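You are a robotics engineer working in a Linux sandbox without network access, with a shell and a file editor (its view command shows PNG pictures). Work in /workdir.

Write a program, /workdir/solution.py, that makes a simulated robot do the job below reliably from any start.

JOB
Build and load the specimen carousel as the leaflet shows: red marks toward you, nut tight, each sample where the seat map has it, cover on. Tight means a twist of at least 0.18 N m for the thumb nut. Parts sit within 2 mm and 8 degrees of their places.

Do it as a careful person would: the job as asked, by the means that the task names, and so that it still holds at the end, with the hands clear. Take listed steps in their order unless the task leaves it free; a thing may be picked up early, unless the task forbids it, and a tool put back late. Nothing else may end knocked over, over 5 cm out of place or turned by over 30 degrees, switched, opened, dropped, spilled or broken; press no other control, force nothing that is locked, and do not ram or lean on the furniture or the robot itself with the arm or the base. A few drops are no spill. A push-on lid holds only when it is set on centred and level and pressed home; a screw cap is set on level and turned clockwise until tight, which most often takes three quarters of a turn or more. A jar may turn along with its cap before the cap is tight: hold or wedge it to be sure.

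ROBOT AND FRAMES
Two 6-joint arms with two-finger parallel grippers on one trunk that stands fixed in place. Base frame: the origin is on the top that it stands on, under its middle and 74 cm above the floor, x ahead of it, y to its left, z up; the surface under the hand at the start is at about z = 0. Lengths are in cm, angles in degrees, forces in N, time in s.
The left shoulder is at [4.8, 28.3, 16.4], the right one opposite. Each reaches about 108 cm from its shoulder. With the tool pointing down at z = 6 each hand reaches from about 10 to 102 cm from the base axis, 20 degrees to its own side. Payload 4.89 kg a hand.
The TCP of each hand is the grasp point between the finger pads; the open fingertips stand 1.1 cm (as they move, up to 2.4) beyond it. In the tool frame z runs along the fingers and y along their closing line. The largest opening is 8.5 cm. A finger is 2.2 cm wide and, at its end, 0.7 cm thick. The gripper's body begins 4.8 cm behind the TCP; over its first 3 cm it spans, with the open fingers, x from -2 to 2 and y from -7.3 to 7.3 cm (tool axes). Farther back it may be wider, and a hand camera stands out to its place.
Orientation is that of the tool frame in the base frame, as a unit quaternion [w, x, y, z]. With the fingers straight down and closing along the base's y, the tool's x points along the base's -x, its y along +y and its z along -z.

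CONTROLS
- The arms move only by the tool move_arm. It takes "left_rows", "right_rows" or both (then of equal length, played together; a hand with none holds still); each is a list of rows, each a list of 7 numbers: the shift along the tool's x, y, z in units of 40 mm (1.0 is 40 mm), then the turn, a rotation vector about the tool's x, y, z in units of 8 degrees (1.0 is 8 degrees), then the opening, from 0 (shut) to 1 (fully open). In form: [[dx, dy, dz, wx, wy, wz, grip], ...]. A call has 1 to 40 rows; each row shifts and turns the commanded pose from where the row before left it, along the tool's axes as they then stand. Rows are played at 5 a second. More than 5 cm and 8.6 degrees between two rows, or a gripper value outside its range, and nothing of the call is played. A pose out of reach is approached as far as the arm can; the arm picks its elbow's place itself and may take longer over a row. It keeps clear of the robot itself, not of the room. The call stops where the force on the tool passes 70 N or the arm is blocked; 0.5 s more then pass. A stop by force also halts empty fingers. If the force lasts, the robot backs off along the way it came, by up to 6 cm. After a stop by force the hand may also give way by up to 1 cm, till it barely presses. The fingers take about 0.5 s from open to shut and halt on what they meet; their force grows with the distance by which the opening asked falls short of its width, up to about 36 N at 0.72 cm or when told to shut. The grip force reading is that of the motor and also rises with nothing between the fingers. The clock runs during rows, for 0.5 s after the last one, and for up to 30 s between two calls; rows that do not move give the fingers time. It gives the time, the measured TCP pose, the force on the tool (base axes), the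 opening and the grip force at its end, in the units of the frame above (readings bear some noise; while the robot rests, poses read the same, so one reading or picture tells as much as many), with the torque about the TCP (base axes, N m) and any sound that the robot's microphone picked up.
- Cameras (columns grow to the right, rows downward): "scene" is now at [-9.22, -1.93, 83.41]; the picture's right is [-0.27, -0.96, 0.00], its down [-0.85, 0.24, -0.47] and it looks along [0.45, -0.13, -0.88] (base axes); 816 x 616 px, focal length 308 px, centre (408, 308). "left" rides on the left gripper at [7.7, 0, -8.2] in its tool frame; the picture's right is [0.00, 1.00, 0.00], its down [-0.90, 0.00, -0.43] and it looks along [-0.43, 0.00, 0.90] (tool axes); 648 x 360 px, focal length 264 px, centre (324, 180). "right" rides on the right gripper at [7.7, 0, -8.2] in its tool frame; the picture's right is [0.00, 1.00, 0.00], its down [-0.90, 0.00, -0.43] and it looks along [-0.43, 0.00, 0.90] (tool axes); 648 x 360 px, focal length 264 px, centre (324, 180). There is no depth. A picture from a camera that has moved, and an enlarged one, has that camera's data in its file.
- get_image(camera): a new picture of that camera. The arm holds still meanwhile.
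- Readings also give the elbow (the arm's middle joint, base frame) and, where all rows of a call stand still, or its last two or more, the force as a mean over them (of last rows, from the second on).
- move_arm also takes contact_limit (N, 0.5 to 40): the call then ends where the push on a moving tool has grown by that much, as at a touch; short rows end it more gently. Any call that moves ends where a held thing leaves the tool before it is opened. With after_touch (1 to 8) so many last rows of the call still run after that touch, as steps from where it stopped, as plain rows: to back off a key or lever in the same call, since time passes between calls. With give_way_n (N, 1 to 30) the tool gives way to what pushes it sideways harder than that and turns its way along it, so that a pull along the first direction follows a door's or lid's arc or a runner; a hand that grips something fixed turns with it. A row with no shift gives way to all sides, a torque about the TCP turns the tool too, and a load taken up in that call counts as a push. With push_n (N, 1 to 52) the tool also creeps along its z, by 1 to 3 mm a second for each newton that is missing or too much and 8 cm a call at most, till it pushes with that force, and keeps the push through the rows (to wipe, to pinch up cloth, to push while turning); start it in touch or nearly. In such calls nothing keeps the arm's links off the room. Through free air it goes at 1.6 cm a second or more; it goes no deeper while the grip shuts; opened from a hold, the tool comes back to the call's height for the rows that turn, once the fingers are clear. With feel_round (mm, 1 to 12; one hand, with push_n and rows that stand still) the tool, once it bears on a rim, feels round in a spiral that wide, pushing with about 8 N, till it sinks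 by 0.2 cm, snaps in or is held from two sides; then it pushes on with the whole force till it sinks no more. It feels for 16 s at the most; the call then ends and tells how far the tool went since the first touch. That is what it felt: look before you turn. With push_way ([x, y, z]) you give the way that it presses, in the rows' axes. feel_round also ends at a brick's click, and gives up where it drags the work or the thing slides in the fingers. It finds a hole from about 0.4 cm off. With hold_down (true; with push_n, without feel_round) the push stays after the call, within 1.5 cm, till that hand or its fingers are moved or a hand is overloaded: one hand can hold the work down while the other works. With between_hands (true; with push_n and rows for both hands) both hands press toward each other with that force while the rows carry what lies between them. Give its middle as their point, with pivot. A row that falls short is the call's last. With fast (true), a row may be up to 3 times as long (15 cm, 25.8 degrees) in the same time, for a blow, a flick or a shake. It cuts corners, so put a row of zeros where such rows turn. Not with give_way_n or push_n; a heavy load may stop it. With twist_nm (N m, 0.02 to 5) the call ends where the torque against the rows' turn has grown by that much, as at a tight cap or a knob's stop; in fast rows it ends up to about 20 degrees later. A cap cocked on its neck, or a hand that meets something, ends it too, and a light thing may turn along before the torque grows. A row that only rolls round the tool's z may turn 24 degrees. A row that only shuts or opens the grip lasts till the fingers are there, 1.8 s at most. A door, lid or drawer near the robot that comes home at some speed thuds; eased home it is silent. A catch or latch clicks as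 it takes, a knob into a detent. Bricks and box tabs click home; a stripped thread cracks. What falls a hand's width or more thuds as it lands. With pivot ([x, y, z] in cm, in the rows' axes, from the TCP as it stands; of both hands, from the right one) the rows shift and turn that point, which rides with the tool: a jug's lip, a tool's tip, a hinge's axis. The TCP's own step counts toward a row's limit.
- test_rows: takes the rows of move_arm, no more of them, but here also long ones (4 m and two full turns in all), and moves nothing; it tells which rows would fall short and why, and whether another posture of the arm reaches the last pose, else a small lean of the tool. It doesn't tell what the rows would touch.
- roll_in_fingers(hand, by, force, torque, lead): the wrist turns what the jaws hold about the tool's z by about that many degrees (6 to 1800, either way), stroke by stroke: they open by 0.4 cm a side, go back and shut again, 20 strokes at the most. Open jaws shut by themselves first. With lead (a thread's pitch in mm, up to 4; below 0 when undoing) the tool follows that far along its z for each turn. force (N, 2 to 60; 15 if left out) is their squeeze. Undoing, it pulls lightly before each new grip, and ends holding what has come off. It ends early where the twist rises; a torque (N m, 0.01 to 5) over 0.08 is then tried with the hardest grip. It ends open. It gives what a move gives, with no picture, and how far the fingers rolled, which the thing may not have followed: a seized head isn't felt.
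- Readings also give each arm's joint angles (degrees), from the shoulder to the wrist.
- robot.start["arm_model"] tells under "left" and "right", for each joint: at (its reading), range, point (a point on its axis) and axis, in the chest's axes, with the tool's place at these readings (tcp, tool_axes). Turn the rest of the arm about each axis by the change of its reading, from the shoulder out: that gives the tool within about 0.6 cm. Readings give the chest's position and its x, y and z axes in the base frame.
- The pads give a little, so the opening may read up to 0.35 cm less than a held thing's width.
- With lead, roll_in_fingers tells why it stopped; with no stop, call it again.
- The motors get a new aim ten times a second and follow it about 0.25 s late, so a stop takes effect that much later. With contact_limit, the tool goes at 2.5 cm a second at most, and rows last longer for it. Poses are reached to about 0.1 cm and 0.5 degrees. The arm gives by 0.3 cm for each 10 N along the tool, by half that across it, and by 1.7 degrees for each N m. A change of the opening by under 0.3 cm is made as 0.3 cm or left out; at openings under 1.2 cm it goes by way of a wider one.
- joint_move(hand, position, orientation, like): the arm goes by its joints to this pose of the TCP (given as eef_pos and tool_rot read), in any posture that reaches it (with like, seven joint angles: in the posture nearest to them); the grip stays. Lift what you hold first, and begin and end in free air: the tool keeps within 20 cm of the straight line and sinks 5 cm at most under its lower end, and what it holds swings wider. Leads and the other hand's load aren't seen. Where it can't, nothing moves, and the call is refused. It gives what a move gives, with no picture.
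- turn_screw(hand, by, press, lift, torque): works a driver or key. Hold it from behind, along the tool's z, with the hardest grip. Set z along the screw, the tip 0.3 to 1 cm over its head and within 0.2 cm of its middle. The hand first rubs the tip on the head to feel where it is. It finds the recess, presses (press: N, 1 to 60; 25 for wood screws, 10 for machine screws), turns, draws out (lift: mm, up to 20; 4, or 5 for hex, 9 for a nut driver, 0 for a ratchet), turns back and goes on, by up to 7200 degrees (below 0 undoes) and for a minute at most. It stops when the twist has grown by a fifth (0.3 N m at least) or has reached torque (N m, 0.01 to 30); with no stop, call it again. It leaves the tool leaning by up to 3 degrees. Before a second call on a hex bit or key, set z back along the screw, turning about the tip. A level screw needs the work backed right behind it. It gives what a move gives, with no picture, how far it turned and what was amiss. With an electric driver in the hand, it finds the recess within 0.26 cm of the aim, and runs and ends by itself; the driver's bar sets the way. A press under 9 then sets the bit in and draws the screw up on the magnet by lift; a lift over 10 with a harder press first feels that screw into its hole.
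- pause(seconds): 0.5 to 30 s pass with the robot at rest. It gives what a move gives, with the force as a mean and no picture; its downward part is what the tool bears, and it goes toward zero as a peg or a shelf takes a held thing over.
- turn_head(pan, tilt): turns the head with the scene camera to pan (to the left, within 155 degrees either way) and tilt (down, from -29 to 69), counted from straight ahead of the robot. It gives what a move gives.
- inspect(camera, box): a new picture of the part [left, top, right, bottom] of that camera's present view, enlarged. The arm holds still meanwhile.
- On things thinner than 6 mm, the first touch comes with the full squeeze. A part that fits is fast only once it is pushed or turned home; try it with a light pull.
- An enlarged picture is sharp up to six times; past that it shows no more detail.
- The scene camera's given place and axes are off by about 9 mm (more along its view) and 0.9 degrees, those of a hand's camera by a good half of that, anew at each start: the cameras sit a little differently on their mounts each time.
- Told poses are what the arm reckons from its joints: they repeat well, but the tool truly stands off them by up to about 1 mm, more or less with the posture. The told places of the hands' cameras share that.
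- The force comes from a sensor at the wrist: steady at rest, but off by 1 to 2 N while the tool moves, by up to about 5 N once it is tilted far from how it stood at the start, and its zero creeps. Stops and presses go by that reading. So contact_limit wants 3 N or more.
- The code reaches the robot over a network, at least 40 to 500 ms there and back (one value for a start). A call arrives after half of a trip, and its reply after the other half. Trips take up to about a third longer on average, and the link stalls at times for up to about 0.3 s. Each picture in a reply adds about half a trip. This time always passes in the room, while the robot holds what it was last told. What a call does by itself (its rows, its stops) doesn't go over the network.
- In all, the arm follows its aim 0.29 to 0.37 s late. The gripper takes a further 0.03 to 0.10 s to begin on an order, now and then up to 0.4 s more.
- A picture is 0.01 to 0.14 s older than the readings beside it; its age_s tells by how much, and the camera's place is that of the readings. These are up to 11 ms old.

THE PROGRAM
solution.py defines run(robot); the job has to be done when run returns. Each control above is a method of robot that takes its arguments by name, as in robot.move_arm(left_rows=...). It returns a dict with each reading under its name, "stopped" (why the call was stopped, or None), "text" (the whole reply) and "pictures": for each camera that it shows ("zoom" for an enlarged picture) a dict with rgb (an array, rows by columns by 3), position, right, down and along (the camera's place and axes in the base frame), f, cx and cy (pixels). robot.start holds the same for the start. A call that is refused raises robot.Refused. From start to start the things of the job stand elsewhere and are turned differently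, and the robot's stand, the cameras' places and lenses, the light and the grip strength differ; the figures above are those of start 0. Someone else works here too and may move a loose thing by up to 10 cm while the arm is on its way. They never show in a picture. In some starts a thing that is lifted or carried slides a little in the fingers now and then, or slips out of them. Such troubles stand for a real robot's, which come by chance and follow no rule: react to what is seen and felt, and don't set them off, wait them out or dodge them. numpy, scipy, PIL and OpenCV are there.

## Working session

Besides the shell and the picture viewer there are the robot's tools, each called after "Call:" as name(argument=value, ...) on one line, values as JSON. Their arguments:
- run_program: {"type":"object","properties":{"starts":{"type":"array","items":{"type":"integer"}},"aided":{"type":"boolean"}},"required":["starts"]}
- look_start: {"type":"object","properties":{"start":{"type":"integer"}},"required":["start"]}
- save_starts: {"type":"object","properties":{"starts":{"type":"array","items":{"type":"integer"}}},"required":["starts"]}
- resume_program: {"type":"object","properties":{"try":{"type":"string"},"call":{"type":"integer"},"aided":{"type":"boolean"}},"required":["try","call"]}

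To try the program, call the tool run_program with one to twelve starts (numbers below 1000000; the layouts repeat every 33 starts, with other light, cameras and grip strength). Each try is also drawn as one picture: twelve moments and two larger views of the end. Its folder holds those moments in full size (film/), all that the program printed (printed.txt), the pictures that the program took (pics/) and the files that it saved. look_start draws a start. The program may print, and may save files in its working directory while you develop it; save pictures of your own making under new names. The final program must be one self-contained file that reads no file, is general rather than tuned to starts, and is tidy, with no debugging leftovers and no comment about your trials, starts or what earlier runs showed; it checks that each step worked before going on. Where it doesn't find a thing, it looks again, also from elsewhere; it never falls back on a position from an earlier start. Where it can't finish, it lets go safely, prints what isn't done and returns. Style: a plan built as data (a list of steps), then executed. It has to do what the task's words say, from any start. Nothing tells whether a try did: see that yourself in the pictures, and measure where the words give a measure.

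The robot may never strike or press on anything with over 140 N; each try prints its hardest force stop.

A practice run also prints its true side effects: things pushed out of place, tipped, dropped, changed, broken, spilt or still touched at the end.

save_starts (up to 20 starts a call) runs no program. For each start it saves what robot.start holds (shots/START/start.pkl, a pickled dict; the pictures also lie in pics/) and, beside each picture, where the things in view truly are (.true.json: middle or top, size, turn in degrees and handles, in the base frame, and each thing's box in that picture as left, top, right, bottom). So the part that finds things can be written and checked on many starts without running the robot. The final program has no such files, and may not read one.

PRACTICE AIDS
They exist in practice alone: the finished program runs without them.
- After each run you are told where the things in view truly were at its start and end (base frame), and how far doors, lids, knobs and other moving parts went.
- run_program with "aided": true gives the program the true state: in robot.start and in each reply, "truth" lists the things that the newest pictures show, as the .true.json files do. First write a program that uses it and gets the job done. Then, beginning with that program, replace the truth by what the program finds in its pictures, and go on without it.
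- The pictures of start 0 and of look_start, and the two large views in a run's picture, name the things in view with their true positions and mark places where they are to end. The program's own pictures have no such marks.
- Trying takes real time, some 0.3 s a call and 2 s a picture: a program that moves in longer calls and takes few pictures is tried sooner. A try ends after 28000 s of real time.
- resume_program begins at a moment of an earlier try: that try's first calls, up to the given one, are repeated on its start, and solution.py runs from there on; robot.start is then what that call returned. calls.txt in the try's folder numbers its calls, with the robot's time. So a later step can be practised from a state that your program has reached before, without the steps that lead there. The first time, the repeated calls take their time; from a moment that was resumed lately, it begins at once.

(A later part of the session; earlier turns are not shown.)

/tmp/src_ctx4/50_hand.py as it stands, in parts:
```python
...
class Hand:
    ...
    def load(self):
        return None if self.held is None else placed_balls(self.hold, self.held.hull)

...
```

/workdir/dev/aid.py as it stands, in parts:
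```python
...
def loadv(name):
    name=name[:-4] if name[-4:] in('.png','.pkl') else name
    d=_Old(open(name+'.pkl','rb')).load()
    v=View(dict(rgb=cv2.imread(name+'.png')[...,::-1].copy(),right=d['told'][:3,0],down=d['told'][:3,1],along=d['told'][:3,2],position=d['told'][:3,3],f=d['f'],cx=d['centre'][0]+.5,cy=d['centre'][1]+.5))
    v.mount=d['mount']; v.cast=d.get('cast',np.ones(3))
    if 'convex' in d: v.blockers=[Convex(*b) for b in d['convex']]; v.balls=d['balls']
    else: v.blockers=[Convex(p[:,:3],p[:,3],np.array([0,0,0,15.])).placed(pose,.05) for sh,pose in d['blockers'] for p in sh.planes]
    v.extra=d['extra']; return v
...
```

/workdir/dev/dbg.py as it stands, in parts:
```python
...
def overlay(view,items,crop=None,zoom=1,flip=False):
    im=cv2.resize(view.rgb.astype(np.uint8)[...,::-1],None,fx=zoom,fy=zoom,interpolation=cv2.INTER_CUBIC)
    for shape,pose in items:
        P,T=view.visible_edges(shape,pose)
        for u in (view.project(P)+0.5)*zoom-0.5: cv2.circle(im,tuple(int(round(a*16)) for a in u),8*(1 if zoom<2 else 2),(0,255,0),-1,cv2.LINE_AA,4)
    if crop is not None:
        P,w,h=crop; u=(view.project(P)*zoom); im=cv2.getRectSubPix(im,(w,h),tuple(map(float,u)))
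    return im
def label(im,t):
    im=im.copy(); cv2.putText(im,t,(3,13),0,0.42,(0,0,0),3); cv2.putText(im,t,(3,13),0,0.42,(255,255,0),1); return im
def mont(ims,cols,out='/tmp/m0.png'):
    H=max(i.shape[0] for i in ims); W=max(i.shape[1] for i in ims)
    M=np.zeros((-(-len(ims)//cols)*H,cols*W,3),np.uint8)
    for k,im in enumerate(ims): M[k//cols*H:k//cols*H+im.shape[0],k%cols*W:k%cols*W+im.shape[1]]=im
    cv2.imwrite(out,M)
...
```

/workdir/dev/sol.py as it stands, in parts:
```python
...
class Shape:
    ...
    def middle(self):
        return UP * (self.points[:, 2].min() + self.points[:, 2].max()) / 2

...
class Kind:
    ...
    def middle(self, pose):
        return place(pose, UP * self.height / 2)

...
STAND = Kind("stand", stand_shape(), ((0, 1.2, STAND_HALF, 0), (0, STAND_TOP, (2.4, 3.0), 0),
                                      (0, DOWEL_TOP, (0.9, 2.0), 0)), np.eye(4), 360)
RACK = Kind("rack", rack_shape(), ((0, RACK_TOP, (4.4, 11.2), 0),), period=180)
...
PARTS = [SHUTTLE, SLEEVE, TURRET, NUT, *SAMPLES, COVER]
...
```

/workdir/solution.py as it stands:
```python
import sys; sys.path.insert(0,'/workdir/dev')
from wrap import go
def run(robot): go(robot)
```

```bash
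cd /workdir; cat src/85_skills.py src/90_plan.py; cat dev/wrap.py
```

```text
# ---------------------------------------------------------------- looking closely

def close_view(cell, hand, kind, pose, border):
    """An enlarged view of the thing, with the other things and the hand's load in the way."""
    things = [(other, at) for other, at in cell.where.items() if other is not kind and other not in BOARDS]
    things += [(hand.held, hand.pose @ hand.hold)] if hand.held not in (None, kind) else []
    view = cell.look_at(hand, kind.outside(pose), border)
    return view.behind([body for other, at in things for body in other.shape.blockers(at)])


def refine(view, kind, pose, reach, lean):
    """The pose fitted in height too; lean is how far it may have tipped."""
    spin = 10 if kind.period else lean
    pose = fit(view, kind.shape, pose, reach, (1, 1, 0.001), (0.01, 0.01, spin))
    return fit(view, kind.shape, pose, 0.12, (1, 1, 0.3), (lean, lean, spin))


def measure(cell, hand, kind, guess, lean=0.01):
    """The thing's pose near the guess, or None where the picture doesn't bear one out."""
    view = close_view(cell, hand, kind, guess, 0.6)
    starts = guess, search(view, kind.shape, [guess], 0.6, 0.05)
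    pose = max((refine(view, kind, start, reach, lean) for start, reach in zip(starts, (0.25, 0.1))),
               key=lambda pose: evidence(view, kind.shape, pose))
    return pose if agreement(view, kind.shape, pose) > CLEAR_FIT else None


def measure_hold(cell, hand):
    """Finds how the load sits in the fingers: it may have slid down or swung about their closing line."""
    kind, guess = hand.held, hand.pose @ hand.hold
    view = close_view(cell, hand, kind, guess, 0.8)
    tips = place(hand.pose, UP * finger_length(hand.width))
    starts = [guess] + [
        search(view, kind.shape, [lifted(swung(guess, tips, turn(hand.pose[:3, 1], swing)), -slid)
                                  for swing in swings for slid in (0, 0.3, 0.6)], 0.5, 0.05)
        for swings in ((-3, 0, 3), (-28, -21, -14, -7), (7, 14, 21, 28))]
    poses = [fit(view, kind.shape, start, 0.15, (1, 1, 1), (10, 10, 10)) for start in starts]
    pose = max(poses, key=lambda pose: evidence(view, kind.shape, pose))
    if agreement(view, kind.shape, pose) < CLEAR_FIT:
        raise Trouble(f"the {kind.name} doesn't show in the fingers")
    hand.hold = inverse(hand.pose) @ pose


def spun_like(pose, like, period):
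    """Of the poses that look the same, the one that is turned most like the other."""
    between = like[:3, :3].T @ pose[:3, :3]
    spin = math.degrees(math.atan2(between[1, 0] - between[0, 1], between[0, 0] + between[1, 1]))
    return pose @ upright((0, 0, 0), (wrap(spin, period) if period else 0) - spin)


def examine(cell, hand, kind):
    """Brings what is known of a loose part up to date; it may have been moved, or taken for another."""
    before = cell.where[kind]
    middle, view = kind.middle(before), close_view(cell, hand, kind, before, 1.2)
    cell.lose(kind, middle)
    if kind in SMALL:
        finding = Finding(cell, view, [other for other in SMALL if other not in cell.mounted], middle, 0.7)
        likeliest = min(finding.misfits, key=lambda other: finding.misfits[other] - 0.7 * (other is kind))
        if finding.misfits[likeliest] > WORST_FIT:
            return
        if likeliest in cell.where:
            cell.where[kind] = cell.where[likeliest]
        cell.where[likeliest] = spun_like(finding.poses[likeliest], before, likeliest.period)
        return
    pose = settle(view, kind, before, 0.3)
    if cell.setbacks or agreement(view, kind.shape, pose) < CLEAR_FIT:
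        pose = spun_like(recognise(cell, view, kind, middle, 1.0), before, kind.period)
    if agreement(view, kind.shape, pose) > CLEAR_FIT:
        cell.where[kind] = pose


def is_near(kind, pose, other, shift, swing):
    angle = np.linalg.norm(turn_vector(pose[:3, :3].T @ other[:3, :3]))
    return np.linalg.norm(kind.middle(pose) - kind.middle(other)) < shift and angle < swing


# ---------------------------------------------------------------- handling the parts

NUT_PITCH, NUT_TORQUE = 1.25, 0.25


def pick(cell, move):
    """Takes the part and lifts it; False if it turns out to lie otherwise than the move was planned for."""
    hand, kind, grip = move.hand, move.kind, move.grip
    planned = cell.where[kind]
    hand.opening = grip.width + SPARE_TO_PICK
    cell.travel(hand, backed(planned @ grip.tool, HOVER), [planned @ grip.tool, move.place.pose @ grip.tool])
    examine(cell, hand, kind)
    if kind not in cell.where or not is_near(kind, cell.where[kind], planned, 0.5, 7):
        return False
    tool = cell.where[kind] @ grip.tool
    hand.move(backed(tool, HOVER - 1))
    hand.move(tool, 0.5, contact_limit=8)
    if np.linalg.norm(hand.pose[:3, 3] - tool[:3, 3]) > 0.35:
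        raise Trouble(f"the fingers met something on their way to the {kind.name}")
    hand.set_opening(0)
    if abs(hand.width - grip.width) > grip.play:
        raise Trouble(f"the fingers shut to {hand.width:.1f} cm on the {kind.name}")
    hand.held, hand.hold = kind, inverse(hand.pose) @ cell.where.pop(kind)
    on_carousel = gap(tool[:3, 3], cell.where[STAND][:3, 3]) < 2
    if not hand.move(lifted(hand.pose, FITS[kind].above if on_carousel else 1.5), 0.5, contact_limit=30):
        raise Trouble(f"the {kind.name} didn't come up with the hand")
    return True


def lower(hand, tool, force):
    """Goes down toward the pose till the tool bears that force, and tells how far above the pose it is then."""
    hand.move(lifted(tool, -0.35), 0.3, contact_limit=force)
    return hand.pose[2, 3] - tool[2, 3]


def let_go(cell, hand, unloaded):
    """Eases off till the tool bears about what it did when unloaded, then opens the fingers and draws them away."""
    ease = 0.03 * (hand.force[2] - unloaded - 2)
    if ease > 0.1:
        hand.move(lifted(hand.pose, ease))
    cell.where[hand.held], hand.held = hand.pose @ hand.hold, None
    hand.set_opening(hand.width + SPARE_TO_LET_GO)
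    hand.move(backed(hand.pose, 3), 1.5)


def aim(cell, hand, spot):
    """Measures the load and what takes it up from one posture, and gives the place as this camera sees it."""
    measure_hold(cell, hand)
    known = cell.where[spot.onto]
    seen = measure(cell, hand, spot.onto, known)
    if seen is None:
        if spot.onto is RACK:
            cell.lose(RACK, known[:3, 3])
        raise Trouble(f"the {spot.onto.name} doesn't show where it should")
    pose = seen @ inverse(known) @ spot.pose
    return Place(pose, spot.floor + pose[2, 3] - spot.pose[2, 3], spot.onto)


def engage(cell, hand, spot):
    """Lowers the load till it has gone in; gives its place, and the force from before it touched."""
    kind, fit = hand.held, FITS[hand.held]
    for attempt in range(4):
        unloaded = hand.force[2]
        seen = aim(cell, hand, spot)
        grip = Grip(inverse(hand.hold), hand.width)
        tool, drop = seen.pose @ grip.tool, drop_of(seen, grip)
        room = clearances(cell.solids(), [lifted(spot.pose @ grip.tool, drop + 0.2)], grip.fingers(0.3))[0]
        if drop > HIGHEST_DROP + 0.1 or room < 0:
            raise Trouble(f"the {kind.name} sits badly in the fingers")
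        if fit.aside or not is_near(kind, hand.pose @ hand.hold, lifted(seen.pose, fit.above), 1, 4):
            hand.move(lifted(tool, fit.above))
        for height in (0.6, 0.25):
            hand.move(lifted(tool, fit.entry + height))
        height = lower(hand, lifted(tool, drop), 10) + drop
        if height > max(fit.engaged, drop + 0.1) and attempt:
            hand.press(15, feel_round=4)
            height = hand.pose[2, 3] - tool[2, 3]
        if height <= max(fit.engaged, drop + 0.1):
            if height > drop + 0.15 and kind is not NUT:
                hand.press(18)
            return seen.pose, unloaded
        hand.move(lifted(hand.pose, fit.above - height + 0.3), 1.0)
        hand.move(lookout(kind, spot, tool))
    raise Trouble(f"the {kind.name} doesn't go in")


def screw_down(cell, hand):
    cell.where[NUT], hand.held = hand.pose @ hand.hold, None
    for _ in range(6):
        hand.read(hand.robot.roll_in_fingers(hand=hand.side, by=720, force=20, torque=NUT_TORQUE, lead=NUT_PITCH))
        hand.opening = hand.width
        if "torque asked" in (hand.stopped or ""):
            hand.move(backed(hand.pose, 3), 1.5)
            return
    raise Trouble("the thumb nut doesn't come tight")


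def sits_at(cell, hand, kind, seat):
    """Whether the picture shows the part at its seat. If it doesn't, the part counts as loose or lost."""
    pose = measure(cell, hand, kind, seat, 3)
    if pose is None:
        cell.lose(kind, seat[:3, 3])
        return False
    off = inverse(seat) @ spun_like(pose, seat, 0 if kind in SMALL else kind.period)
    sits = np.linalg.norm(off[:3, 3]) < 0.2 and np.linalg.norm(turn_vector(off[:3, :3])) < 4
    cell.where[kind] = seat if sits else pose
    return sits


def put(cell, hand, spot):
    kind, tool = hand.held, spot.pose @ inverse(hand.hold)
    cell.travel(hand, lookout(kind, spot, tool), [tool])
    if spot.onto is None:
        unloaded = hand.force[2]
        lower(hand, tool, 4)
        let_go(cell, hand, unloaded)
        return
    seat, unloaded = engage(cell, hand, spot)
    if kind is NUT:
        screw_down(cell, hand)
    else:
        let_go(cell, hand, unloaded)
    if not sits_at(cell, hand, kind, seat):
        raise Trouble(f"the {kind.name} doesn't sit right")
    if spot.onto is not RACK:
        cell.mounted.append(kind)


def set_down(cell, hand):
    """Sets aside a load that is still in the hand: upright if that can be done, else as it hangs."""
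    kind, places_for = hand.held, asides(cell, hand.held, hand.pose[:3, 3])
    for lay in (None, 0) if cell.setbacks < 4 else (0,):
        grip = Grip(inverse(hand.hold), hand.width, lay=lay)
        _, spot = best_place(cell, hand, kind, grip, places_for(grip), hand.joints)
        if spot:
            put(cell, hand, spot)
            return
    raise Trouble(f"no place to set the {kind.name} down")


def recover(cell):
    """After a setback: notes a lost load, opens empty fingers, and lifts a hand that is down among the things."""
    cell.setbacks += 1
    for hand in cell.hands:
        if hand.held and hand.width < 0.7:
            cell.lose(hand.held, hand.pose[:3, 3])
            hand.held = None
        if hand.held is None and hand.opening == 0:
            hand.set_opening(max(SURVEY_OPENING, hand.width + SPARE_TO_LET_GO))
        if cell.space(hand).room([hand.pose]) < 1:
            hand.move(lifted(hand.pose, 4), 1.0, contact_limit=30)


def work_on(cell, kind, done, next_move):
    """Moves the part, and whatever stands in its way, till done() holds."""
    cell.setbacks = 0
    for _ in range(16):
        try:
            loaded = [hand for hand in cell.hands if hand.held]
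            missing = [thing for thing in (RACK, kind) if thing not in cell.where and not loaded]
            if loaded:
                set_down(cell, loaded[0])
            elif missing:
                explore(cell, missing, cell.last_seen[missing[0]], (9, 9))
            elif done():
                return
            elif pick(cell, move := next_move(cell, kind)):
                put(cell, move.hand, move.place)
        except Trouble as trouble:
            print(f"{trouble}; trying again")
            recover(cell)
            if cell.setbacks > 6:
                break
    raise Trouble(f"the {kind.name} can't be brought to its place")
# ---------------------------------------------------------------- the plan

def clear_stand(cell):
    """Sets aside the parts that the turret would cover."""
    for kind in PARTS[PARTS.index(TURRET) + 1:]:
        work_on(cell, kind, lambda: not would_be_covered(cell, kind), move_aside)


def mount(cell, kind):
    work_on(cell, kind, lambda: kind in cell.mounted, move_toward_seat)


def check_seats(cell):
    """Looks at every sample once more, and seats anew any that has been disturbed."""
    hand = cell.face(TURRET.outside(cell.where[TURRET]), 19)
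    seen = measure(cell, hand, TURRET, cell.where[TURRET])
    if seen is None:
        raise Trouble("the turret doesn't show")
    shift = seen @ inverse(cell.where[TURRET])
    for kind in [kind for kind in SAMPLES if not sits_at(cell, hand, kind, shift @ cell.where[kind])]:
        cell.mounted.remove(kind)
    for kind in SAMPLES:
        mount(cell, kind)


def withdraw(cell):
    for hand in cell.hands:
        if hand.pose[2, 3] < 26:
            cell.reach(hand, lifted(hand.pose, 26 - hand.pose[2, 3])) or hand.move(backed(hand.pose, 5), contact_limit=15)


PLAN = [
    ("find the stand and the parts", survey),
    ("clear the stand", clear_stand),
    ("put the shuttle on the dowels", mount, SHUTTLE),
    ("put the sleeve on the post", mount, SLEEVE),
    ("put the turret on the post", mount, TURRET),
    ("screw the thumb nut tight", mount, NUT),
    *((f"put the {kind.name} in seat {seat}", mount, kind) for seat, kind in enumerate(SAMPLES, 1)),
    ("check the seats", check_seats),
    ("put the cover on", mount, COVER),
    ("take the hands clear", withdraw),
]


def give_up(cell):
    """Sets down whatever is held and takes the hands clear, as far as that can be done."""
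    with suppress(Trouble):
        recover(cell)
        for hand in cell.hands:
            if hand.held:
                set_down(cell, hand)
    with suppress(Trouble):
        withdraw(cell)


def run(robot):
    cell = Cell(robot)
    for index, (name, action, *arguments) in enumerate(PLAN):
        try:
            action(cell, *arguments)
        except (Trouble, robot.Refused) as trouble:
            print(f"Stopped: {trouble}. Not done: " + "; ".join(step[0] for step in PLAN[index:]))
            give_up(cell)
            return
        print(f"Done: {name}")
"""runs the built program with logging hooks"""
import sys; sys.path.insert(0,'/workdir/dev')
from aid import *
import sol,traceback
def go(robot,setup=None):
    S=dict(n=0,t=0,calls=0,cell=None)
    def log(*a): print(f"  [{S['t']:.0f}]",*a,flush=True)
    def sv(view,tag,**extra): S['n']+=1; nm=f"v{S['n']:03d}_{tag.replace(' ','')[:12]}"; savev(view,nm,extra=extra); return nm
    def rd(r,h,reply):
        S['t']=reply.get('time_s',S['t'])
        if h.stopped and 'touch' not in h.stopped[:400]: log('STOP',h.side,h.stopped[:170],'w',h.width)
        for k,v in reply.items():
            if 'sound' in k and v: log('SOUND',v)
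    hook(sol.Hand,'read',rd)
    def cv(r,cell,hand,kind,pose,border): S['view']=r; S['cell']=cell
    hook(sol,'close_view',cv)
    def rel(kind,a,b):
        o=inverse(b)@spun_like(a,b,kind.period); return f"d {(a[:3,3]-b[:3,3]).round(2)} r {turn_vector(o[:3,:3]).round(1)}"
    def ms(r,cell,hand,kind,guess,lean=0):
        nm=sv(S['view'],'m'+kind.name,kind=kind.name,guess=guess,pose=r)
        log('measure',nm,'NONE' if r is None else rel(kind,r,guess)+f" ag {agreement(S['view'],kind.shape,r):.2f}")
    hook(sol,'measure',ms)
    f_hold=sol.measure_hold
    def mh(cell,hand):
        g=hand.pose@hand.hold; k=hand.held
        try: f_hold(cell,hand)
        finally:
            p=hand.pose@hand.hold; nm=sv(S['view'],'h'+k.name,kind=k.name,guess=g,pose=p,tool=hand.pose); o=inverse(hand.pose)
            log('hold',nm,'tool-frame',rel(k,o@p,o@g),f"ag {agreement(S['view'],k.shape,p):.2f} w {hand.width}")
    sol.measure_hold=mh
    f_ex=sol.examine
    def ex(cell,hand,kind):
        g=cell.where[kind]; S['f']=None; f_ex(cell,hand,kind); p=cell.where.get(kind); nm=sv(S['view'],'e'+kind.name,kind=kind.name,guess=g,pose=p); f=S['f']
        log('examine',nm,'GONE' if p is None else rel(kind,p,g)+f" ag {agreement(S['view'],kind.shape,p):.2f} tilt {tilt_of(p):.0f}",'' if f is None else ' '.join(f'{k.name[:4]}:{m:.1f}' for k,m in sorted(f.misfits.items(),key=lambda e:e[1])[:2]))
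    sol.examine=ex
    def fd(r,f,cell,view,kinds,point,reach):
        S['f']=f
        if reach>1: sv(view,'z',point=point,middle=f.middle,clarity=f.clarity,misfits={k.name:m for k,m in f.misfits.items()},poses={k.name:m for k,m in f.poses.items()})
    hook(sol.Finding,'__init__',fd)
    hook(sol.Plan,'__init__',lambda r,p,view,cells: sv(view,'w'))
    f_pick=sol.pick
    def pk(cell,m):
        S['cell']=cell; p=cell.where[m.kind]
        log('MOVE',m.kind.name,m.hand.side,m.kind.middle(p).round(1),f"tilt {tilt_of(p):.0f} pitch {m.grip.pitch:.0f} cost {m.grip.cost:.1f} ->",m.place.onto.name if m.place.onto else m.place.pose[:3,3].round(0)); return f_pick(cell,m)
    sol.pick=pk
    hook(sol,'lower',lambda r,hand,tool,force: log(f'lower {r:.2f} xy',(hand.pose[:2,3]-tool[:2,3]).round(2),'F',hand.force))
    f_press=sol.Hand.press
    def pr(h,force,**o): a=h.pose; f_press(h,force,**o); log('PRESS',force,o,(h.pose[:3,3]-a[:3,3]).round(2),h.force)
    sol.Hand.press=pr
    f_exp=sol.explore
    def exl(cell,wanted,around,spread):
        S['cell']=cell; log('explore',[k.name for k in wanted][:3],np.round(around,1)); f_exp(cell,wanted,around,spread)
        log('found',[(k.name,k.middle(cell.where[k]).round(1).tolist(),round(tilt_of(cell.where[k]))) for k in wanted if len(wanted)<4 or tilt_of(cell.where[k])>5])
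    sol.explore=exl
    t0=time.process_time()
    try: (setup or sol.run)(robot)
    except Exception: print('CRASH',traceback.format_exc())
    print('END cpu %.0f t %.0f'%(time.process_time()-t0,S['t']))
```

```bash
cd /workdir; cut -c1-200 runs/026_start9/printed.txt | grep -v 'changed by as much' | head -75; ls runs/026_start9 | head -20; cat dev/aid.py dev/dbg.py dev/build.py
```

```text
  [54] explore ['rack', 'shuttle', 'sleeve'] [25.5 -4.5  0. ]
  [110] found [('beam current cup', [23.2, -32.2, 0.8], 47), ('sulphur', [22.9, 4.6, 1.0], 180)]
Done: find the stand and the parts
  [110] MOVE sulphur left [22.9  4.6  1. ] tilt 180 pitch 147 cost 0.1 -> [ 11. -13.   1.]
  [122] examine v019_esulphur d [-0.03  0.04  0.  ] r [ 0. -0. 27.] ag 0.78 tilt 180 mala:0.6 rhod:0.6
  [122] MOVE sulphur left [22.9  4.7  1. ] tilt 180 pitch 147 cost 0.1 -> [ 11. -13.   1.]
  [127] examine v020_esulphur d [ 0.02  0.01 -0.  ] r [ 0.  0. 30.] ag 0.76 tilt 180 garn:0.6 sulp:0.6
  [127] MOVE sulphur left [22.9  4.7  1. ] tilt 180 pitch 147 cost 0.1 -> [ 11. -13.   1.]
  [133] examine v021_esulphur d [ 0.02 -0.   -0.  ] r [-0.  0. 15.] ag 0.78 tilt 180 mala:0.6 sulp:0.6
  [133] MOVE sulphur left [23.   4.7  1. ] tilt 180 pitch 147 cost 0.1 -> [ 11. -13.   1.]
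  [138] examine v022_esulphur d [-0.02 -0.01  0.  ] r [ 0. -0. 27.] ag 0.77 tilt 180 garn:0.6 mala:0.6
  [138] MOVE sulphur left [22.9  4.7  1. ] tilt 180 pitch 147 cost 0.1 -> [ 11. -13.   1.]
  [144] examine v023_esulphur d [ 0.  0. -0.] r [-0.  0. 30.] ag 0.76 tilt 180 beam:0.6 alum:0.6
  [144] MOVE sulphur left [22.9  4.7  1. ] tilt 180 pitch 147 cost 0.1 -> [ 11. -13.   1.]
  [149] examine v024_esulphur d [-0.    0.01  0.  ] r [ 0. -0.  0.] ag 0.77 tilt 180 mala:0.6 rhod:0.6
  [167] lower -0.07 xy [-0.06 -0.02] F [-0.8  0.5  0.3]
  [170] MOVE rhodonite right [ 31.4 -10.6   1. ] tilt 0 pitch 0 cost 0.0 -> rack
  [182] examine v025_erhodonite d [-0.01  0.14  0.  ] r [ 0.   0.  -0.1] ag 0.91 tilt 0 rhod:0.3 carn:3.4
  [195] hold v026_hrhodonite tool-frame d [ 0.1   0.05 -0.15] r [1.6 0.8 0.6] ag 0.94 w 1.88
  [195] measure v027_mrack d [0.02 0.13 0.01] r [ 0.  -0.  -0.2] ag 0.81
  [201] lower 0.38 xy [-0.03  0.01] F [-0.5 -0.3  0.2]
  [204] hold v028_hrhodonite tool-frame d [ 0. -0. -0.] r [0.1 0.1 0.1] ag 0.94 w 1.88
  [204] measure v029_mrack d [ 0.03  0.11 -0.03] r [-0.  -0.  -0.1] ag 0.81
  [210] lower -0.08 xy [-0.02 -0.03] F [-1.1 -2.6  7.3]
  [215] measure v030_mrhodonite d [-0.02 -0.02  0.15] r [1.2 1.4 0.8] ag 0.94
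  [215] MOVE azurite right [34.7 -3.8  1. ] tilt 0 pitch 0 cost 0.0 -> rack
  [224] examine v031_eazurite d [-0.01  0.1   0.  ] r [ 0.   0.  -0.4] ag 0.90 tilt 0 azur:0.5 fluo:5.4
  [238] hold v032_hazurite tool-frame d [ 0.11  0.08 -0.03] r [ 2.8  0.4 -0.1] ag 0.91 w 1.88
  [238] measure v033_mrack d [ 0.03  0.07 -0.03] r [ 0.  -0.   0.1] ag 0.85
  [244] lower -0.07 xy [0.01 0.  ] F [-1.1 -1.7  6.6]
  [248] measure v034_mazurite d [0.03 0.01 0.04] r [2.1 1.4 0.6] ag 0.91
Done: clear the stand
  [248] MOVE shuttle right [ 29.3 -17.9   2.8] tilt 0 pitch 0 cost 0.0 -> stand
  [254] examine v035_eshuttle d [0.03 0.11 0.  ] r [ 0.   0.  -0.1] ag 0.84 tilt 0 
  [266] STOP right stopped in row 7 (right hand): the held thing left the tool; the commanded pose is now the measured one w 0.0
the shuttle slipped out of the fingers; trying again
  [267] explore ['shuttle'] [ 28.7 -16.3   8.3]
  [272] found [('shuttle', [29.6, -17.1, 2.8], 0)]
  [272] MOVE shuttle left [ 29.6 -17.1   2.8] tilt 0 pitch 0 cost 0.0 -> stand
  [282] examine v037_eshuttle d [-0.02 -0.07  0.  ] r [-0.   0.   0.1] ag 0.89 tilt 0 
  [297] hold v038_hshuttle tool-frame d [ 0.03 -0.03 -0.01] r [-0. -0. -0.] ag 0.83 w 5.4
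  [297] measure v039_mstand d [0.02 0.03 0.08] r [-0.  -0.  -0.1] ag 0.76
  [305] lower -0.00 xy [0.01 0.01] F [ 0.4  0.2 -2.5]
  [308] measure v040_mshuttle d [ 0.03  0.01 -0.01] r [-0.2 -0.   0.2] ag 0.86
Done: put the shuttle on the dowels
  [308] MOVE sleeve left [ 41.6 -23.8   0.6] tilt 0 pitch 0 cost 0.0 -> shuttle
  [316] examine v041_esleeve d [-0.14  0.04  0.  ] r [-0.  0.  0.] ag 0.80 tilt 0 slee:1.3 carn:4.1
  [329] hold v042_hsleeve tool-frame d [ 0.12 -0.03 -0.15] r [ 0.3 -1.   0. ] ag 0.92 w 2.2
  [329] measure v043_mshuttle d [ 0.01 -0.02  0.04] r [-0.  -0.   0.3] ag 0.83
  [338] lower 0.05 xy [0.02 0.  ] F [0.2 0.2 0.3]
  [341] measure v044_msleeve d [ 0.12 -0.02  0.23] r [ 1.  -1.7 -0. ] ag 0.90
the sleeve doesn't sit right; trying again
  [344] MOVE sleeve left [25.6 -4.5  5.8] tilt 2 pitch 0 cost 0.0 -> shuttle
  [346] examine v045_esleeve d [-0.2   0.04 -0.27] r [-1.   1.7  0. ] ag 0.74 tilt 0 slee:1.2 carn:3.4
  [360] hold v046_hsleeve tool-frame d [ 0.13 -0.08 -0.09] r [ 0.  -1.2 -0. ] ag 0.93 w 2.2
  [360] measure v047_mshuttle d [-0.03  0.05  0.03] r [-0.   0.   0.2] ag 0.77
  [368] lower 0.05 xy [ 0.07 -0.02] F [0.7 0.5 0.8]
  [371] measure v048_msleeve d [ 0.16 -0.03  0.26] r [ 1.  -1.7 -0. ] ag 0.90
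the sleeve doesn't sit right; trying again
  [374] MOVE sleeve left [25.6 -4.5  5.9] tilt 2 pitch 0 cost 0.0 -> shuttle
  [377] examine v049_esleeve d [-0.2  -0.01 -0.29] r [-1.   1.7  0. ] ag 0.75 tilt 0 slee:1.2 carn:3.4
  [391] hold v050_hsleeve tool-frame d [ 0.05 -0.02 -0.06] r [ 0.3 -0.5  0. ] ag 0.91 w 2.15
  [391] measure v051_mshuttle d [-0.03  0.    0.04] r [-0.   0.   0.1] ag 0.82
  [399] lower 0.02 xy [0.01 0.  ] F [-0.7  2.4  9.2]
  [404] measure v052_msleeve d [ 0.18 -0.01  0.25] r [ 1.6 -1.5 -0. ] ag 0.90
the sleeve doesn't sit right; trying again
  [407] MOVE sleeve left [25.6 -4.5  5.9] tilt 2 pitch 0 cost 0.0 -> shuttle
  [409] examine v053_esleeve d [-0.16 -0.02 -0.29] r [-1.6  1.5 -0. ] ag 0.77 tilt 0 slee:1.3 carn:3.7
  [423] hold v054_hsleeve tool-frame d [ 0.01 -0.01 -0.07] r [ 0.5 -0.4 -0. ] ag 0.92 w 2.12
  [423] measure v055_mshuttle d [-0.03  0.04  0.03] r [-0.  -0.   0.1] ag 0.81
  [431] lower 0.03 xy [-0.01  0.  ] F [2.7 1.9 8.7]
  [436] measure v056_msleeve d [0.14 0.   0.25] r [ 1.4 -1.3  0. ] ag 0.91
the sleeve doesn't sit right; trying again
  [439] MOVE sleeve left [25.6 -4.5  5.9] tilt 2 pitch 0 cost 0.0 -> shuttle
  [445] examine v057_esleeve d [-0.22 -0.05 -0.28] r [-1.4  1.3  0. ] ag 0.82 tilt 0 slee:0.2 sulp:2.3
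calls.txt
film
film.png
pics
printed.txt
solution.py
v001_w.pkl
v001_w.png
v002_z.pkl
v002_z.png
v003_z.pkl
v003_z.png
v004_z.pkl
v004_z.png
v005_z.pkl
v005_z.png
v006_z.pkl
v006_z.png
v007_z.pkl
v007_z.png
"""helpers for aided experiments (run inside the sim)"""
import sys; sys.path.insert(0,'/workdir/dev')
from sol import *
import json,pickle,time
np.set_printoptions(suppress=True,precision=3,linewidth=170)
NAMES={'stage':SHUTTLE,'height':SLEEVE,'stub':TURRET,'thumb':NUT,'dust':COVER,'beam':SAMPLES[0],**{k.name:k for k in SAMPLES[1:]}}
def kind_of(t):
    return RACK if 'stor' in t['name'] else NAMES.get(t['name'].split()[0])
def truth_poses(things):
    out={}
    for t in things:
        k=kind_of(t)
        if k: out[k]=upright([*t['centre'][:2],t['foot_top_z'][0]],t['yaw']+90)
    return out
def savev(view,name,items=(),extra=None):
    im=view.rgb.astype(np.uint8)[...,::-1].copy(); cv2.imwrite(name+'.png',im)
    pickle.dump(dict(cast=view.cast,told=view.told,mount=view.mount,f=view.f,centre=view.centre,convex=[(b.normals,b.offsets,b.ball) for b in view.blockers],balls=view.balls,extra=extra),open(name+'.pkl','wb'))
    if items:
        for shape,pose in items:
            P,T=view.visible_edges(shape,pose)
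            for u in view.project(P): cv2.circle(im,tuple(int(round(a*16)) for a in u),12,(0,255,0),-1,cv2.LINE_AA,4)
        cv2.imwrite(name+'_o.png',im)
class _Old(pickle.Unpickler):
    def find_class(s,m,n):
        return type('S',(),{}) if n=='Shape' else super().find_class(m,n)
def loadv(name):
    name=name[:-4] if name[-4:] in('.png','.pkl') else name
    d=_Old(open(name+'.pkl','rb')).load()
    v=View(dict(rgb=cv2.imread(name+'.png')[...,::-1].copy(),right=d['told'][:3,0],down=d['told'][:3,1],along=d['told'][:3,2],position=d['told'][:3,3],f=d['f'],cx=d['centre'][0]+.5,cy=d['centre'][1]+.5))
    v.mount=d['mount']; v.cast=d.get('cast',np.ones(3))
    if 'convex' in d: v.blockers=[Convex(*b) for b in d['convex']]; v.balls=d['balls']
    else: v.blockers=[Convex(p[:,:3],p[:,3],np.array([0,0,0,15.])).placed(pose,.05) for sh,pose in d['blockers'] for p in sh.planes]
    v.extra=d['extra']; return v
def show(p): return f"{p[:3,3]} yaw {yaw_of(p):.1f} tilt {tilt_of(p):.1f}"

def hook(owner,name,after):
    """calls after(result,*args) after each call of owner.name"""
    f=getattr(owner,name)
    def g(*a,**k):
        r=f(*a,**k); after(r,*a,**k); return r
    setattr(owner,name,g)
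import sys,json,glob,pickle
sys.path.insert(0,'/workdir/dev')
import build; open('/workdir/dev/sol.py','w').write(build.source())
from aid import *
np.set_printoptions(suppress=True,precision=3,linewidth=170)
def loadpic(f):
    f=f[:-4] if f.endswith('.png') else f
    d=json.load(open(f+'.json')); d['rgb']=cv2.imread(f+'.png')[...,::-1]; return d
def overlay(view,items,crop=None,zoom=1,flip=False):
    im=cv2.resize(view.rgb.astype(np.uint8)[...,::-1],None,fx=zoom,fy=zoom,interpolation=cv2.INTER_CUBIC)
    for shape,pose in items:
        P,T=view.visible_edges(shape,pose)
        for u in (view.project(P)+0.5)*zoom-0.5: cv2.circle(im,tuple(int(round(a*16)) for a in u),8*(1 if zoom<2 else 2),(0,255,0),-1,cv2.LINE_AA,4)
    if crop is not None:
        P,w,h=crop; u=(view.project(P)*zoom); im=cv2.getRectSubPix(im,(w,h),tuple(map(float,u)))
    return im
def label(im,t):
    im=im.copy(); cv2.putText(im,t,(3,13),0,0.42,(0,0,0),3); cv2.putText(im,t,(3,13),0,0.42,(255,255,0),1); return im
def mont(ims,cols,out='/tmp/m0.png'):
    H=max(i.shape[0] for i in ims); W=max(i.shape[1] for i in ims)
    M=np.zeros((-(-len(ims)//cols)*H,cols*W,3),np.uint8)
    for k,im in enumerate(ims): M[k//cols*H:k//cols*H+im.shape[0],k%cols*W:k%cols*W+im.shape[1]]=im
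    cv2.imwrite(out,M)
def truth(s):
    T={}
    for c in ['scene','left','right']:
        for t in json.load(open(f'/workdir/shots/{s}/pics/000_{c}.true.json'))['things']: T[t['name']]=t
    return T
import glob,sys
def source(): return '\n\n'.join(open(f).read().rstrip()+'\n' for f in sorted(glob.glob('/workdir/src/*.py')))
if __name__=='__main__':
    s=source(); open('/workdir/dev/sol.py','w').write(s)
    if len(sys.argv)>1: open('/workdir/solution.py','w').write(s)
```

```bash
cd /workdir
cat dev/bundle.py; cat dev/data.py; cat > /tmp/a.py <<'E'
from dbg import *
K={k.name:k for k in [STAND,RACK,*PARTS]}
ims=[]
for n in ['v042_hsleeve','v044_msleeve','v026_hrhodonite','v032_hazurite']:
    v=loadv('/workdir/runs/026_start9/'+n); e=v.extra; k=K[e['kind']]
    ims.append(label(overlay(v,[(k.shape,e['pose'])],(k.middle(e['pose']),560,480),2),n))
mont(ims,2)
E
cd dev; python3 /tmp/a.py 2>&1 || (cp /tmp/a.py t9.py; python3 t9.py)
```

```text
from data import *
def raw(sh,eye):
    b=sh.bodies; sh.bodies=[]; P,T=sh.edges(eye); sh.bodies=b; return P,T
def hidden(sh,P,eye):
    h=np.zeros(len(P),bool)
    for b in sh.bodies: h|=b.hides(P,eye)
    return h
def bundle(p,groups,reach=0.1,fixed=(),n=6,fine=0.025,mprior=(.5,.012)):
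    """groups: list of dict(mounts={key:4x4}, items=[dict(name,make,views,pose,free)]); view.key names its mount. Global dims p."""
    names=[k for k in p if k not in fixed]; p=dict(p); N=len(names)
    class Rec(dict):
        def __getitem__(s,k): s.used.add(k); return dict.__getitem__(s,k)
    for it in range(n):
        span=max(fine,reach*0.7**it); AG=np.eye(N)/.05**2; bG=np.zeros(N); keep=[]; cache={}
        for G in groups:
            mounts,items=G['mounts'],G['items']; keys=list(mounts); M=N+6*len(keys)+6*len(items); A=np.zeros((M,M)); b=np.zeros(M)
            for gi,g in enumerate(items):
                if g['make'] not in cache:
                    q=Rec(p); q.used=set(); sh=g['make'](q); cache[g['make']]=sh,{k:g['make']({**p,nm:p[nm]+1e-5}) for k,nm in enumerate(names) if nm in q.used}
                sh,sd=cache[g['make']]; pose=g['pose']
                for v in g['views']:
                    v.mount=mounts[v.key]; eye=place(inverse(pose),v.eye); P,T=raw(sh,eye)
                    Pw,Tw=place(pose,P),T@pose[:3,:3].T; ok=~hidden(sh,P,eye)&v.shows(Pw)
                    if ok.sum()<5: continue
                    px=max(2,span*v.scale(pose[:3,3])); nr,off,st=v.match(Pw[ok],Tw[ok],px); sp=px/2.5; v.blurs={}
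                    w=np.sqrt(st)/(1+(off/(1.3*sp))**2)/sp*g.get('w',1); S=v.slopes(Pw[ok],nr)*w[:,None]; J=np.zeros((ok.sum(),M))
                    for k,s2 in sd.items():
                        P2=raw(s2,eye)[0]
                        if P2.shape==P.shape: J[:,k]=np.sum(S*(((P2-P)/1e-5)[ok]@pose[:3,:3].T),1)
                    o=N+6*len(keys)+6*gi; J[:,o:o+3]=S; J[:,o+3:o+6]=np.cross(Pw[ok]-pose[:3,3],S); ax=v.pose[:3,:3]
                    o=N+6*keys.index(v.key); J[:,o:o+6]=-np.c_[S@ax,np.cross(Pw[ok]-v.eye,S)@ax]
                    A+=J.T@J; b+=J.T@(off*w)
            pr=np.r_[([mprior[0]]*3+[mprior[1]]*3)*len(keys),np.ravel([g.get('free',[1,1,1e-7,1e-7,1e-7,.1]) for g in items])]
            Li=np.linalg.inv(A[N:,N:]+np.diag(1/pr**2)); AG+=A[:N,:N]-A[:N,N:]@Li@A[N:,:N]; bG+=b[:N]-A[:N,N:]@Li@b[N:]; keep.append((Li,A[N:,:N],b[N:]))
        d=np.linalg.solve(AG,bG) if N else np.zeros(0)
        for k,nm in enumerate(names): p[nm]+=d[k]
        for G,(Li,C,bl) in zip(groups,keep):
            e=Li@(bl-C@d); keys=list(G['mounts'])
            for k,key in enumerate(keys): x=e[6*k:6*k+6]; G['mounts'][key]=G['mounts'][key]@pose_of(x[:3],turn(np.degrees(x[3:])))
            for gi,g in enumerate(G['items']):
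                x=e[6*len(keys)+6*gi:][:6]; g['pose']=pose_of(g['pose'][:3,3]+x[:3],turn(np.degrees(x[3:]))@g['pose'][:3,:3])
    print(' '.join(f'{k}={x:.3f}' for k,x in p.items() if k in names))
    return p
from dbg import *
import os
def folder(s): return [d for d in sorted(glob.glob(f'/workdir/runs/02[123]_start{s}')) if os.path.exists(d+'/truth.pkl')][-1]
def things(s): return pickle.load(open(folder(s)+'/truth.pkl','rb'))
def tiles(s,i): return [loadv(f) for f in sorted(glob.glob(f'{folder(s)}/s{i}_*.pkl'))]
def standviews(s,side): return [loadv(f'{folder(s)}/c{side}_{j}') for j in range(4)]
def fingerview(s,side): return loadv(f'{folder(s)}/f{side}')
def fixed(s): return pickle.load(open(folder(s)+'/fixed.pkl','rb'))
CAL=pickle.load(open('/workdir/dev/cal.pkl','rb'))
def _unused(s):
    st=CAL[s,'left'][1]; out=[]
    for i in range(4):
        V=tiles(s,i)
        for v in V: v.mount=CAL[s,v.extra[0]][0]
        out.append(Sighting(V,work_area(st,3)))
    return st,out
Traceback (most recent call last):
  File "/tmp/a.py", line 1, in <module>
    from dbg import *
ModuleNotFoundError: No module named 'dbg'
```

View /tmp/m0.png

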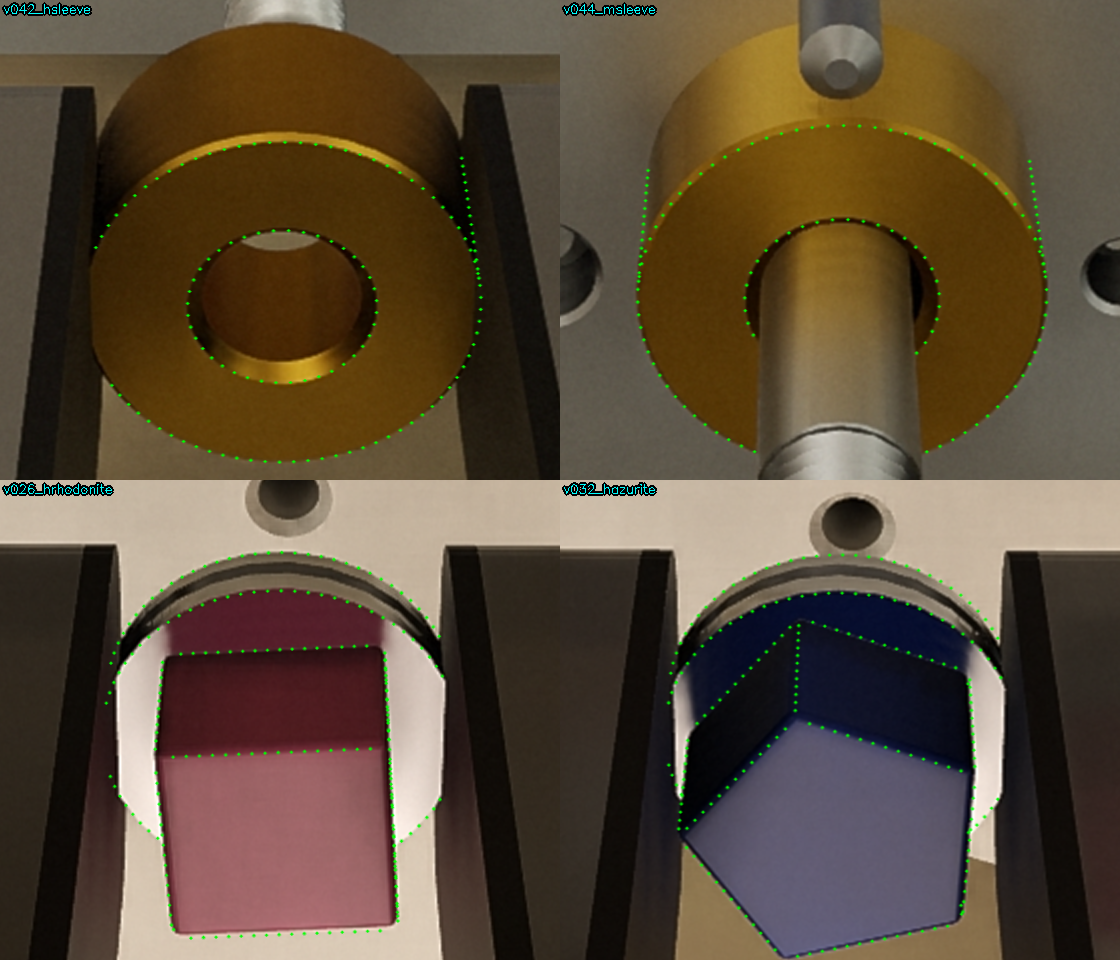

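```bash
cd /workdir; cat dev/feas.py dev/fake.py; python3 - <<'E'
import json
for t in json.load(open('shots/0/pics/000_scene.true.json'))['things']: print({k:v for k,v in t.items() if k not in('box',)})
E
```

```text
"""offline: plans the whole job on the truth of each layout with a kinematic robot"""
from data import *
from fake import Fake
import sol,time
Fake.get_image=lambda s,camera:{'pictures':{camera:next(v for k,v in s.start['pictures'].items() if k!='scene')}}
TILTED={}
def layout(s,dice):
    W={}; st=CAL[s,'left'][1]; W[STAND]=st
    for n,t in things(s).items():
        k=kind_of(t); yaw=t['yaw']+90
        if k is None:
            if gap(t['centre'],st[:3,3])<50: 
                b=LEAFLET if t['name']=='leaflet' else SEAT_MAP; y=yaw_of(st)+wrap(yaw-yaw_of(st),180); W[b]=upright([*t['centre'][:2],0],y)
            continue
        if t['tilt']<5: W[k]=upright([*t['centre'][:2],t['foot_top_z'][0]],yaw)
        else: W[k]=k.laid(turn(bearing(dice.uniform(0,360)),t['tilt'])@turn(UP,dice.uniform(0,360)),np.array(t['centre'],float),0)
    for k in SAMPLES:
        for n in range(50):
            if tilt_of(W[k])<5 or solid_gaps([so for o in W if o is not k for so in o.solids(W[o])],placed_balls(W[k],k.hull)).min()>-.05: break
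            W[k]=swung(W[k],k.middle(W[k]),turn(UP,dice.uniform(0,360)))
    return W
def do(C,m,log):
    h,k,g,sp=m.hand,m.kind,m.grip,m.place; tool=C.where[k]@g.tool; h.opening=g.width+SPARE_TO_PICK; r0=h.robot.rows; o0=C.other(h).pose
    C.travel(h,backed(tool,HOVER),[tool,sp.pose@g.tool]); h.move(tool); h.held,h.hold=k,inverse(g.tool); p=C.where.pop(k); h.opening=g.width; h.move(lifted(h.pose,1.5))
    put=sp.pose@g.tool; C.travel(h,lookout(k,sp,put),[put]); h.move(put); h.held=None; C.where[k]=sp.pose; h.move(backed(h.pose,3))
    if sp.onto is None and k.is_sample: C.where[k]=k.laid(turn(unit(np.cross(UP,sp.pose[:3,2])),(41 if tilt_of(sp.pose)<60 else 107)-tilt_of(sp.pose))@sp.pose[:3,:3],k.middle(sp.pose),0)
    if sp.onto not in (None,RACK): C.mounted.append(k)
    odd=sp.onto in (None,RACK) or g.pitch or abs(g.cost)>0
    log.append(f"{k.name[:4]}{h.side[0].upper()}"+(f"[t{tilt_of(p):.0f} p{g.pitch:.0f} c{g.cost:.1f}>{sp.onto.name[:4] if sp.onto else 'tab'}]" if odd else '')+('*' if C.other(h).pose is not o0 and gap(C.other(h).pose[:3,3],o0[:3,3])>1 else ''))
for a in sys.argv[1:]:
    s=int(a); t0=time.process_time(); R=Fake(s%33); C=Cell(R); C.where=layout(s%33,np.random.default_rng(s)); C.unknown=beyond_boards(C.where[STAND]); log=[]
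    try:
        for h in C.hands: h.opening=2; h.move(lifted(h.pose,max(1,40-h.pose[2,3])))
        for k in PARTS[3:]:
            for n in range(5):
                if not would_be_covered(C,k): break
                do(C,move_aside(C,k),log)
        for k in PARTS:
            for n in range(7):
                if k in C.mounted: break
                do(C,move_toward_seat(C,k),log)
            else: raise Trouble('loop '+k.name)
        withdraw(C)
    except Trouble as e: log.append(f'TROUBLE {e} {k.name} {k.middle(C.where[k]).round(1) if k in C.where else ""}')
    print(s,f'cpu {time.process_time()-t0:.0f} rows {R.rows}',' '.join(log),flush=True)
from dbg import *
class Fake:
    class Refused(Exception): pass
    def __init__(s,n):
        s.start=pickle.load(open(f'/workdir/shots/{n}/start.pkl','rb')); s.st={k:v for k,v in s.start.items() if k!='pictures'}; s.rows=0
    def move_arm(s,**k):
        for side in ('left','right'):
            if side+'_rows' not in k: continue
            p=pose_of(s.st[side+'_eef_pos'],Rotation.from_quat(np.roll(s.st[side+'_tool_rot'],-1)).as_matrix())
            for r in k[side+'_rows']:
                assert np.linalg.norm(r[:3])*4<=5 and np.linalg.norm(r[3:6])*8<=8.6,r
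                p=p@pose_of(np.array(r[:3])*4,turn(np.array(r[3:6])*8)); s.rows+=1
            s.st[side+'_eef_pos']=p[:3,3]; s.st[side+'_tool_rot']=np.roll(Rotation.from_matrix(p[:3,:3]).as_quat(),1); s.st[side+'_width']=r[6]*8.5
            j=joints_for(side,p); assert j is not None,(side,show(p)); s.st[side+'_joint angles']=np.insert(j,2,0)
        return dict(s.st)
    def test_rows(s,**k): return {}
    def inspect(s,camera,box): return {'pictures':{'zoom':s.start['pictures'][camera]}}
{'name': 'stage shuttle', 'centre': [30.9, -24.0, 2.8], 'size': [5.4, 4.6, 5.5], 'yaw': 84.0, 'tilt': 0, 'foot_top_z': [0.0, 5.5]}
{'name': 'height sleeve', 'centre': [23.5, -14.8, 0.6], 'size': [2.2, 2.1, 1.2], 'yaw': -154.0, 'tilt': 0, 'foot_top_z': [0.0, 1.2]}
{'name': 'stub turret', 'centre': [27.2, -39.8, 1.0], 'size': [12.1, 12.1, 2.0], 'yaw': -11.0, 'tilt': 0, 'foot_top_z': [0.0, 2.0]}
{'name': 'beam current cup', 'centre': [18.6, 30.8, 1.0], 'size': [1.9, 1.9, 2.0], 'yaw': 172.0, 'tilt': 0, 'foot_top_z': [0.0, 2.1]}
{'name': 'garnet sample', 'centre': [9.1, 8.6, 1.0], 'size': [1.9, 1.9, 2.0], 'yaw': 59.0, 'tilt': 0, 'foot_top_z': [0.0, 2.1]}
{'name': 'alumina sample', 'centre': [16.6, -4.1, 1.0], 'size': [1.9, 1.9, 2.0], 'yaw': 29.0, 'tilt': 0, 'foot_top_z': [0.0, 2.1]}
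{'name': 'malachite sample', 'centre': [9.1, 24.8, 1.0], 'size': [1.9, 1.9, 2.0], 'yaw': 47.0, 'tilt': 0, 'foot_top_z': [0.0, 2.1]}
{'name': 'sulphur sample', 'centre': [15.6, 18.6, 1.0], 'size': [1.9, 1.9, 2.0], 'yaw': 151.0, 'tilt': 0, 'foot_top_z': [0.0, 2.1]}
{'name': 'graphite sample', 'centre': [44.1, -13.4, 1.0], 'size': [1.9, 1.9, 2.0], 'yaw': -17.0, 'tilt': 0, 'foot_top_z': [0.0, 2.1]}
{'name': 'rhodonite sample', 'centre': [42.5, -8.8, 1.0], 'size': [1.9, 1.9, 2.0], 'yaw': -91.0, 'tilt': 0, 'foot_top_z': [0.0, 2.1]}
{'name': 'azurite sample', 'centre': [33.9, -5.8, 1.0], 'size': [1.9, 1.9, 2.0], 'yaw': -110.0, 'tilt': 0, 'foot_top_z': [0.0, 2.1]}
{'name': 'carnelian sample', 'centre': [37.0, 29.2, 1.0], 'size': [1.9, 1.9, 2.0], 'yaw': -49.0, 'tilt': 0, 'foot_top_z': [0.0, 2.1]}
{'name': 'fluorite sample', 'centre': [40.9, 0.0, 1.0], 'size': [1.9, 1.9, 2.0], 'yaw': 97.0, 'tilt': 0, 'foot_top_z': [0.0, 2.1]}
{'name': 'dust cover', 'centre': [39.6, 15.2, 2.7], 'size': [12.0, 12.0, 5.4], 'yaw': -87.0, 'tilt': 0, 'foot_top_z': [0.0, 5.4]}
{'name': 'thumb nut', 'centre': [41.1, -18.0, 0.6], 'size': [2.6, 2.5, 1.2], 'yaw': 47.0, 'tilt': 0, 'foot_top_z': [0.0, 1.2]}
{'name': 'seat map', 'centre': [57.4, 24.4, 12.8], 'size': [24.0, 16.4, 25.7], 'yaw': -93.0, 'tilt': 0, 'foot_top_z': [0.0, 25.7]}
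```

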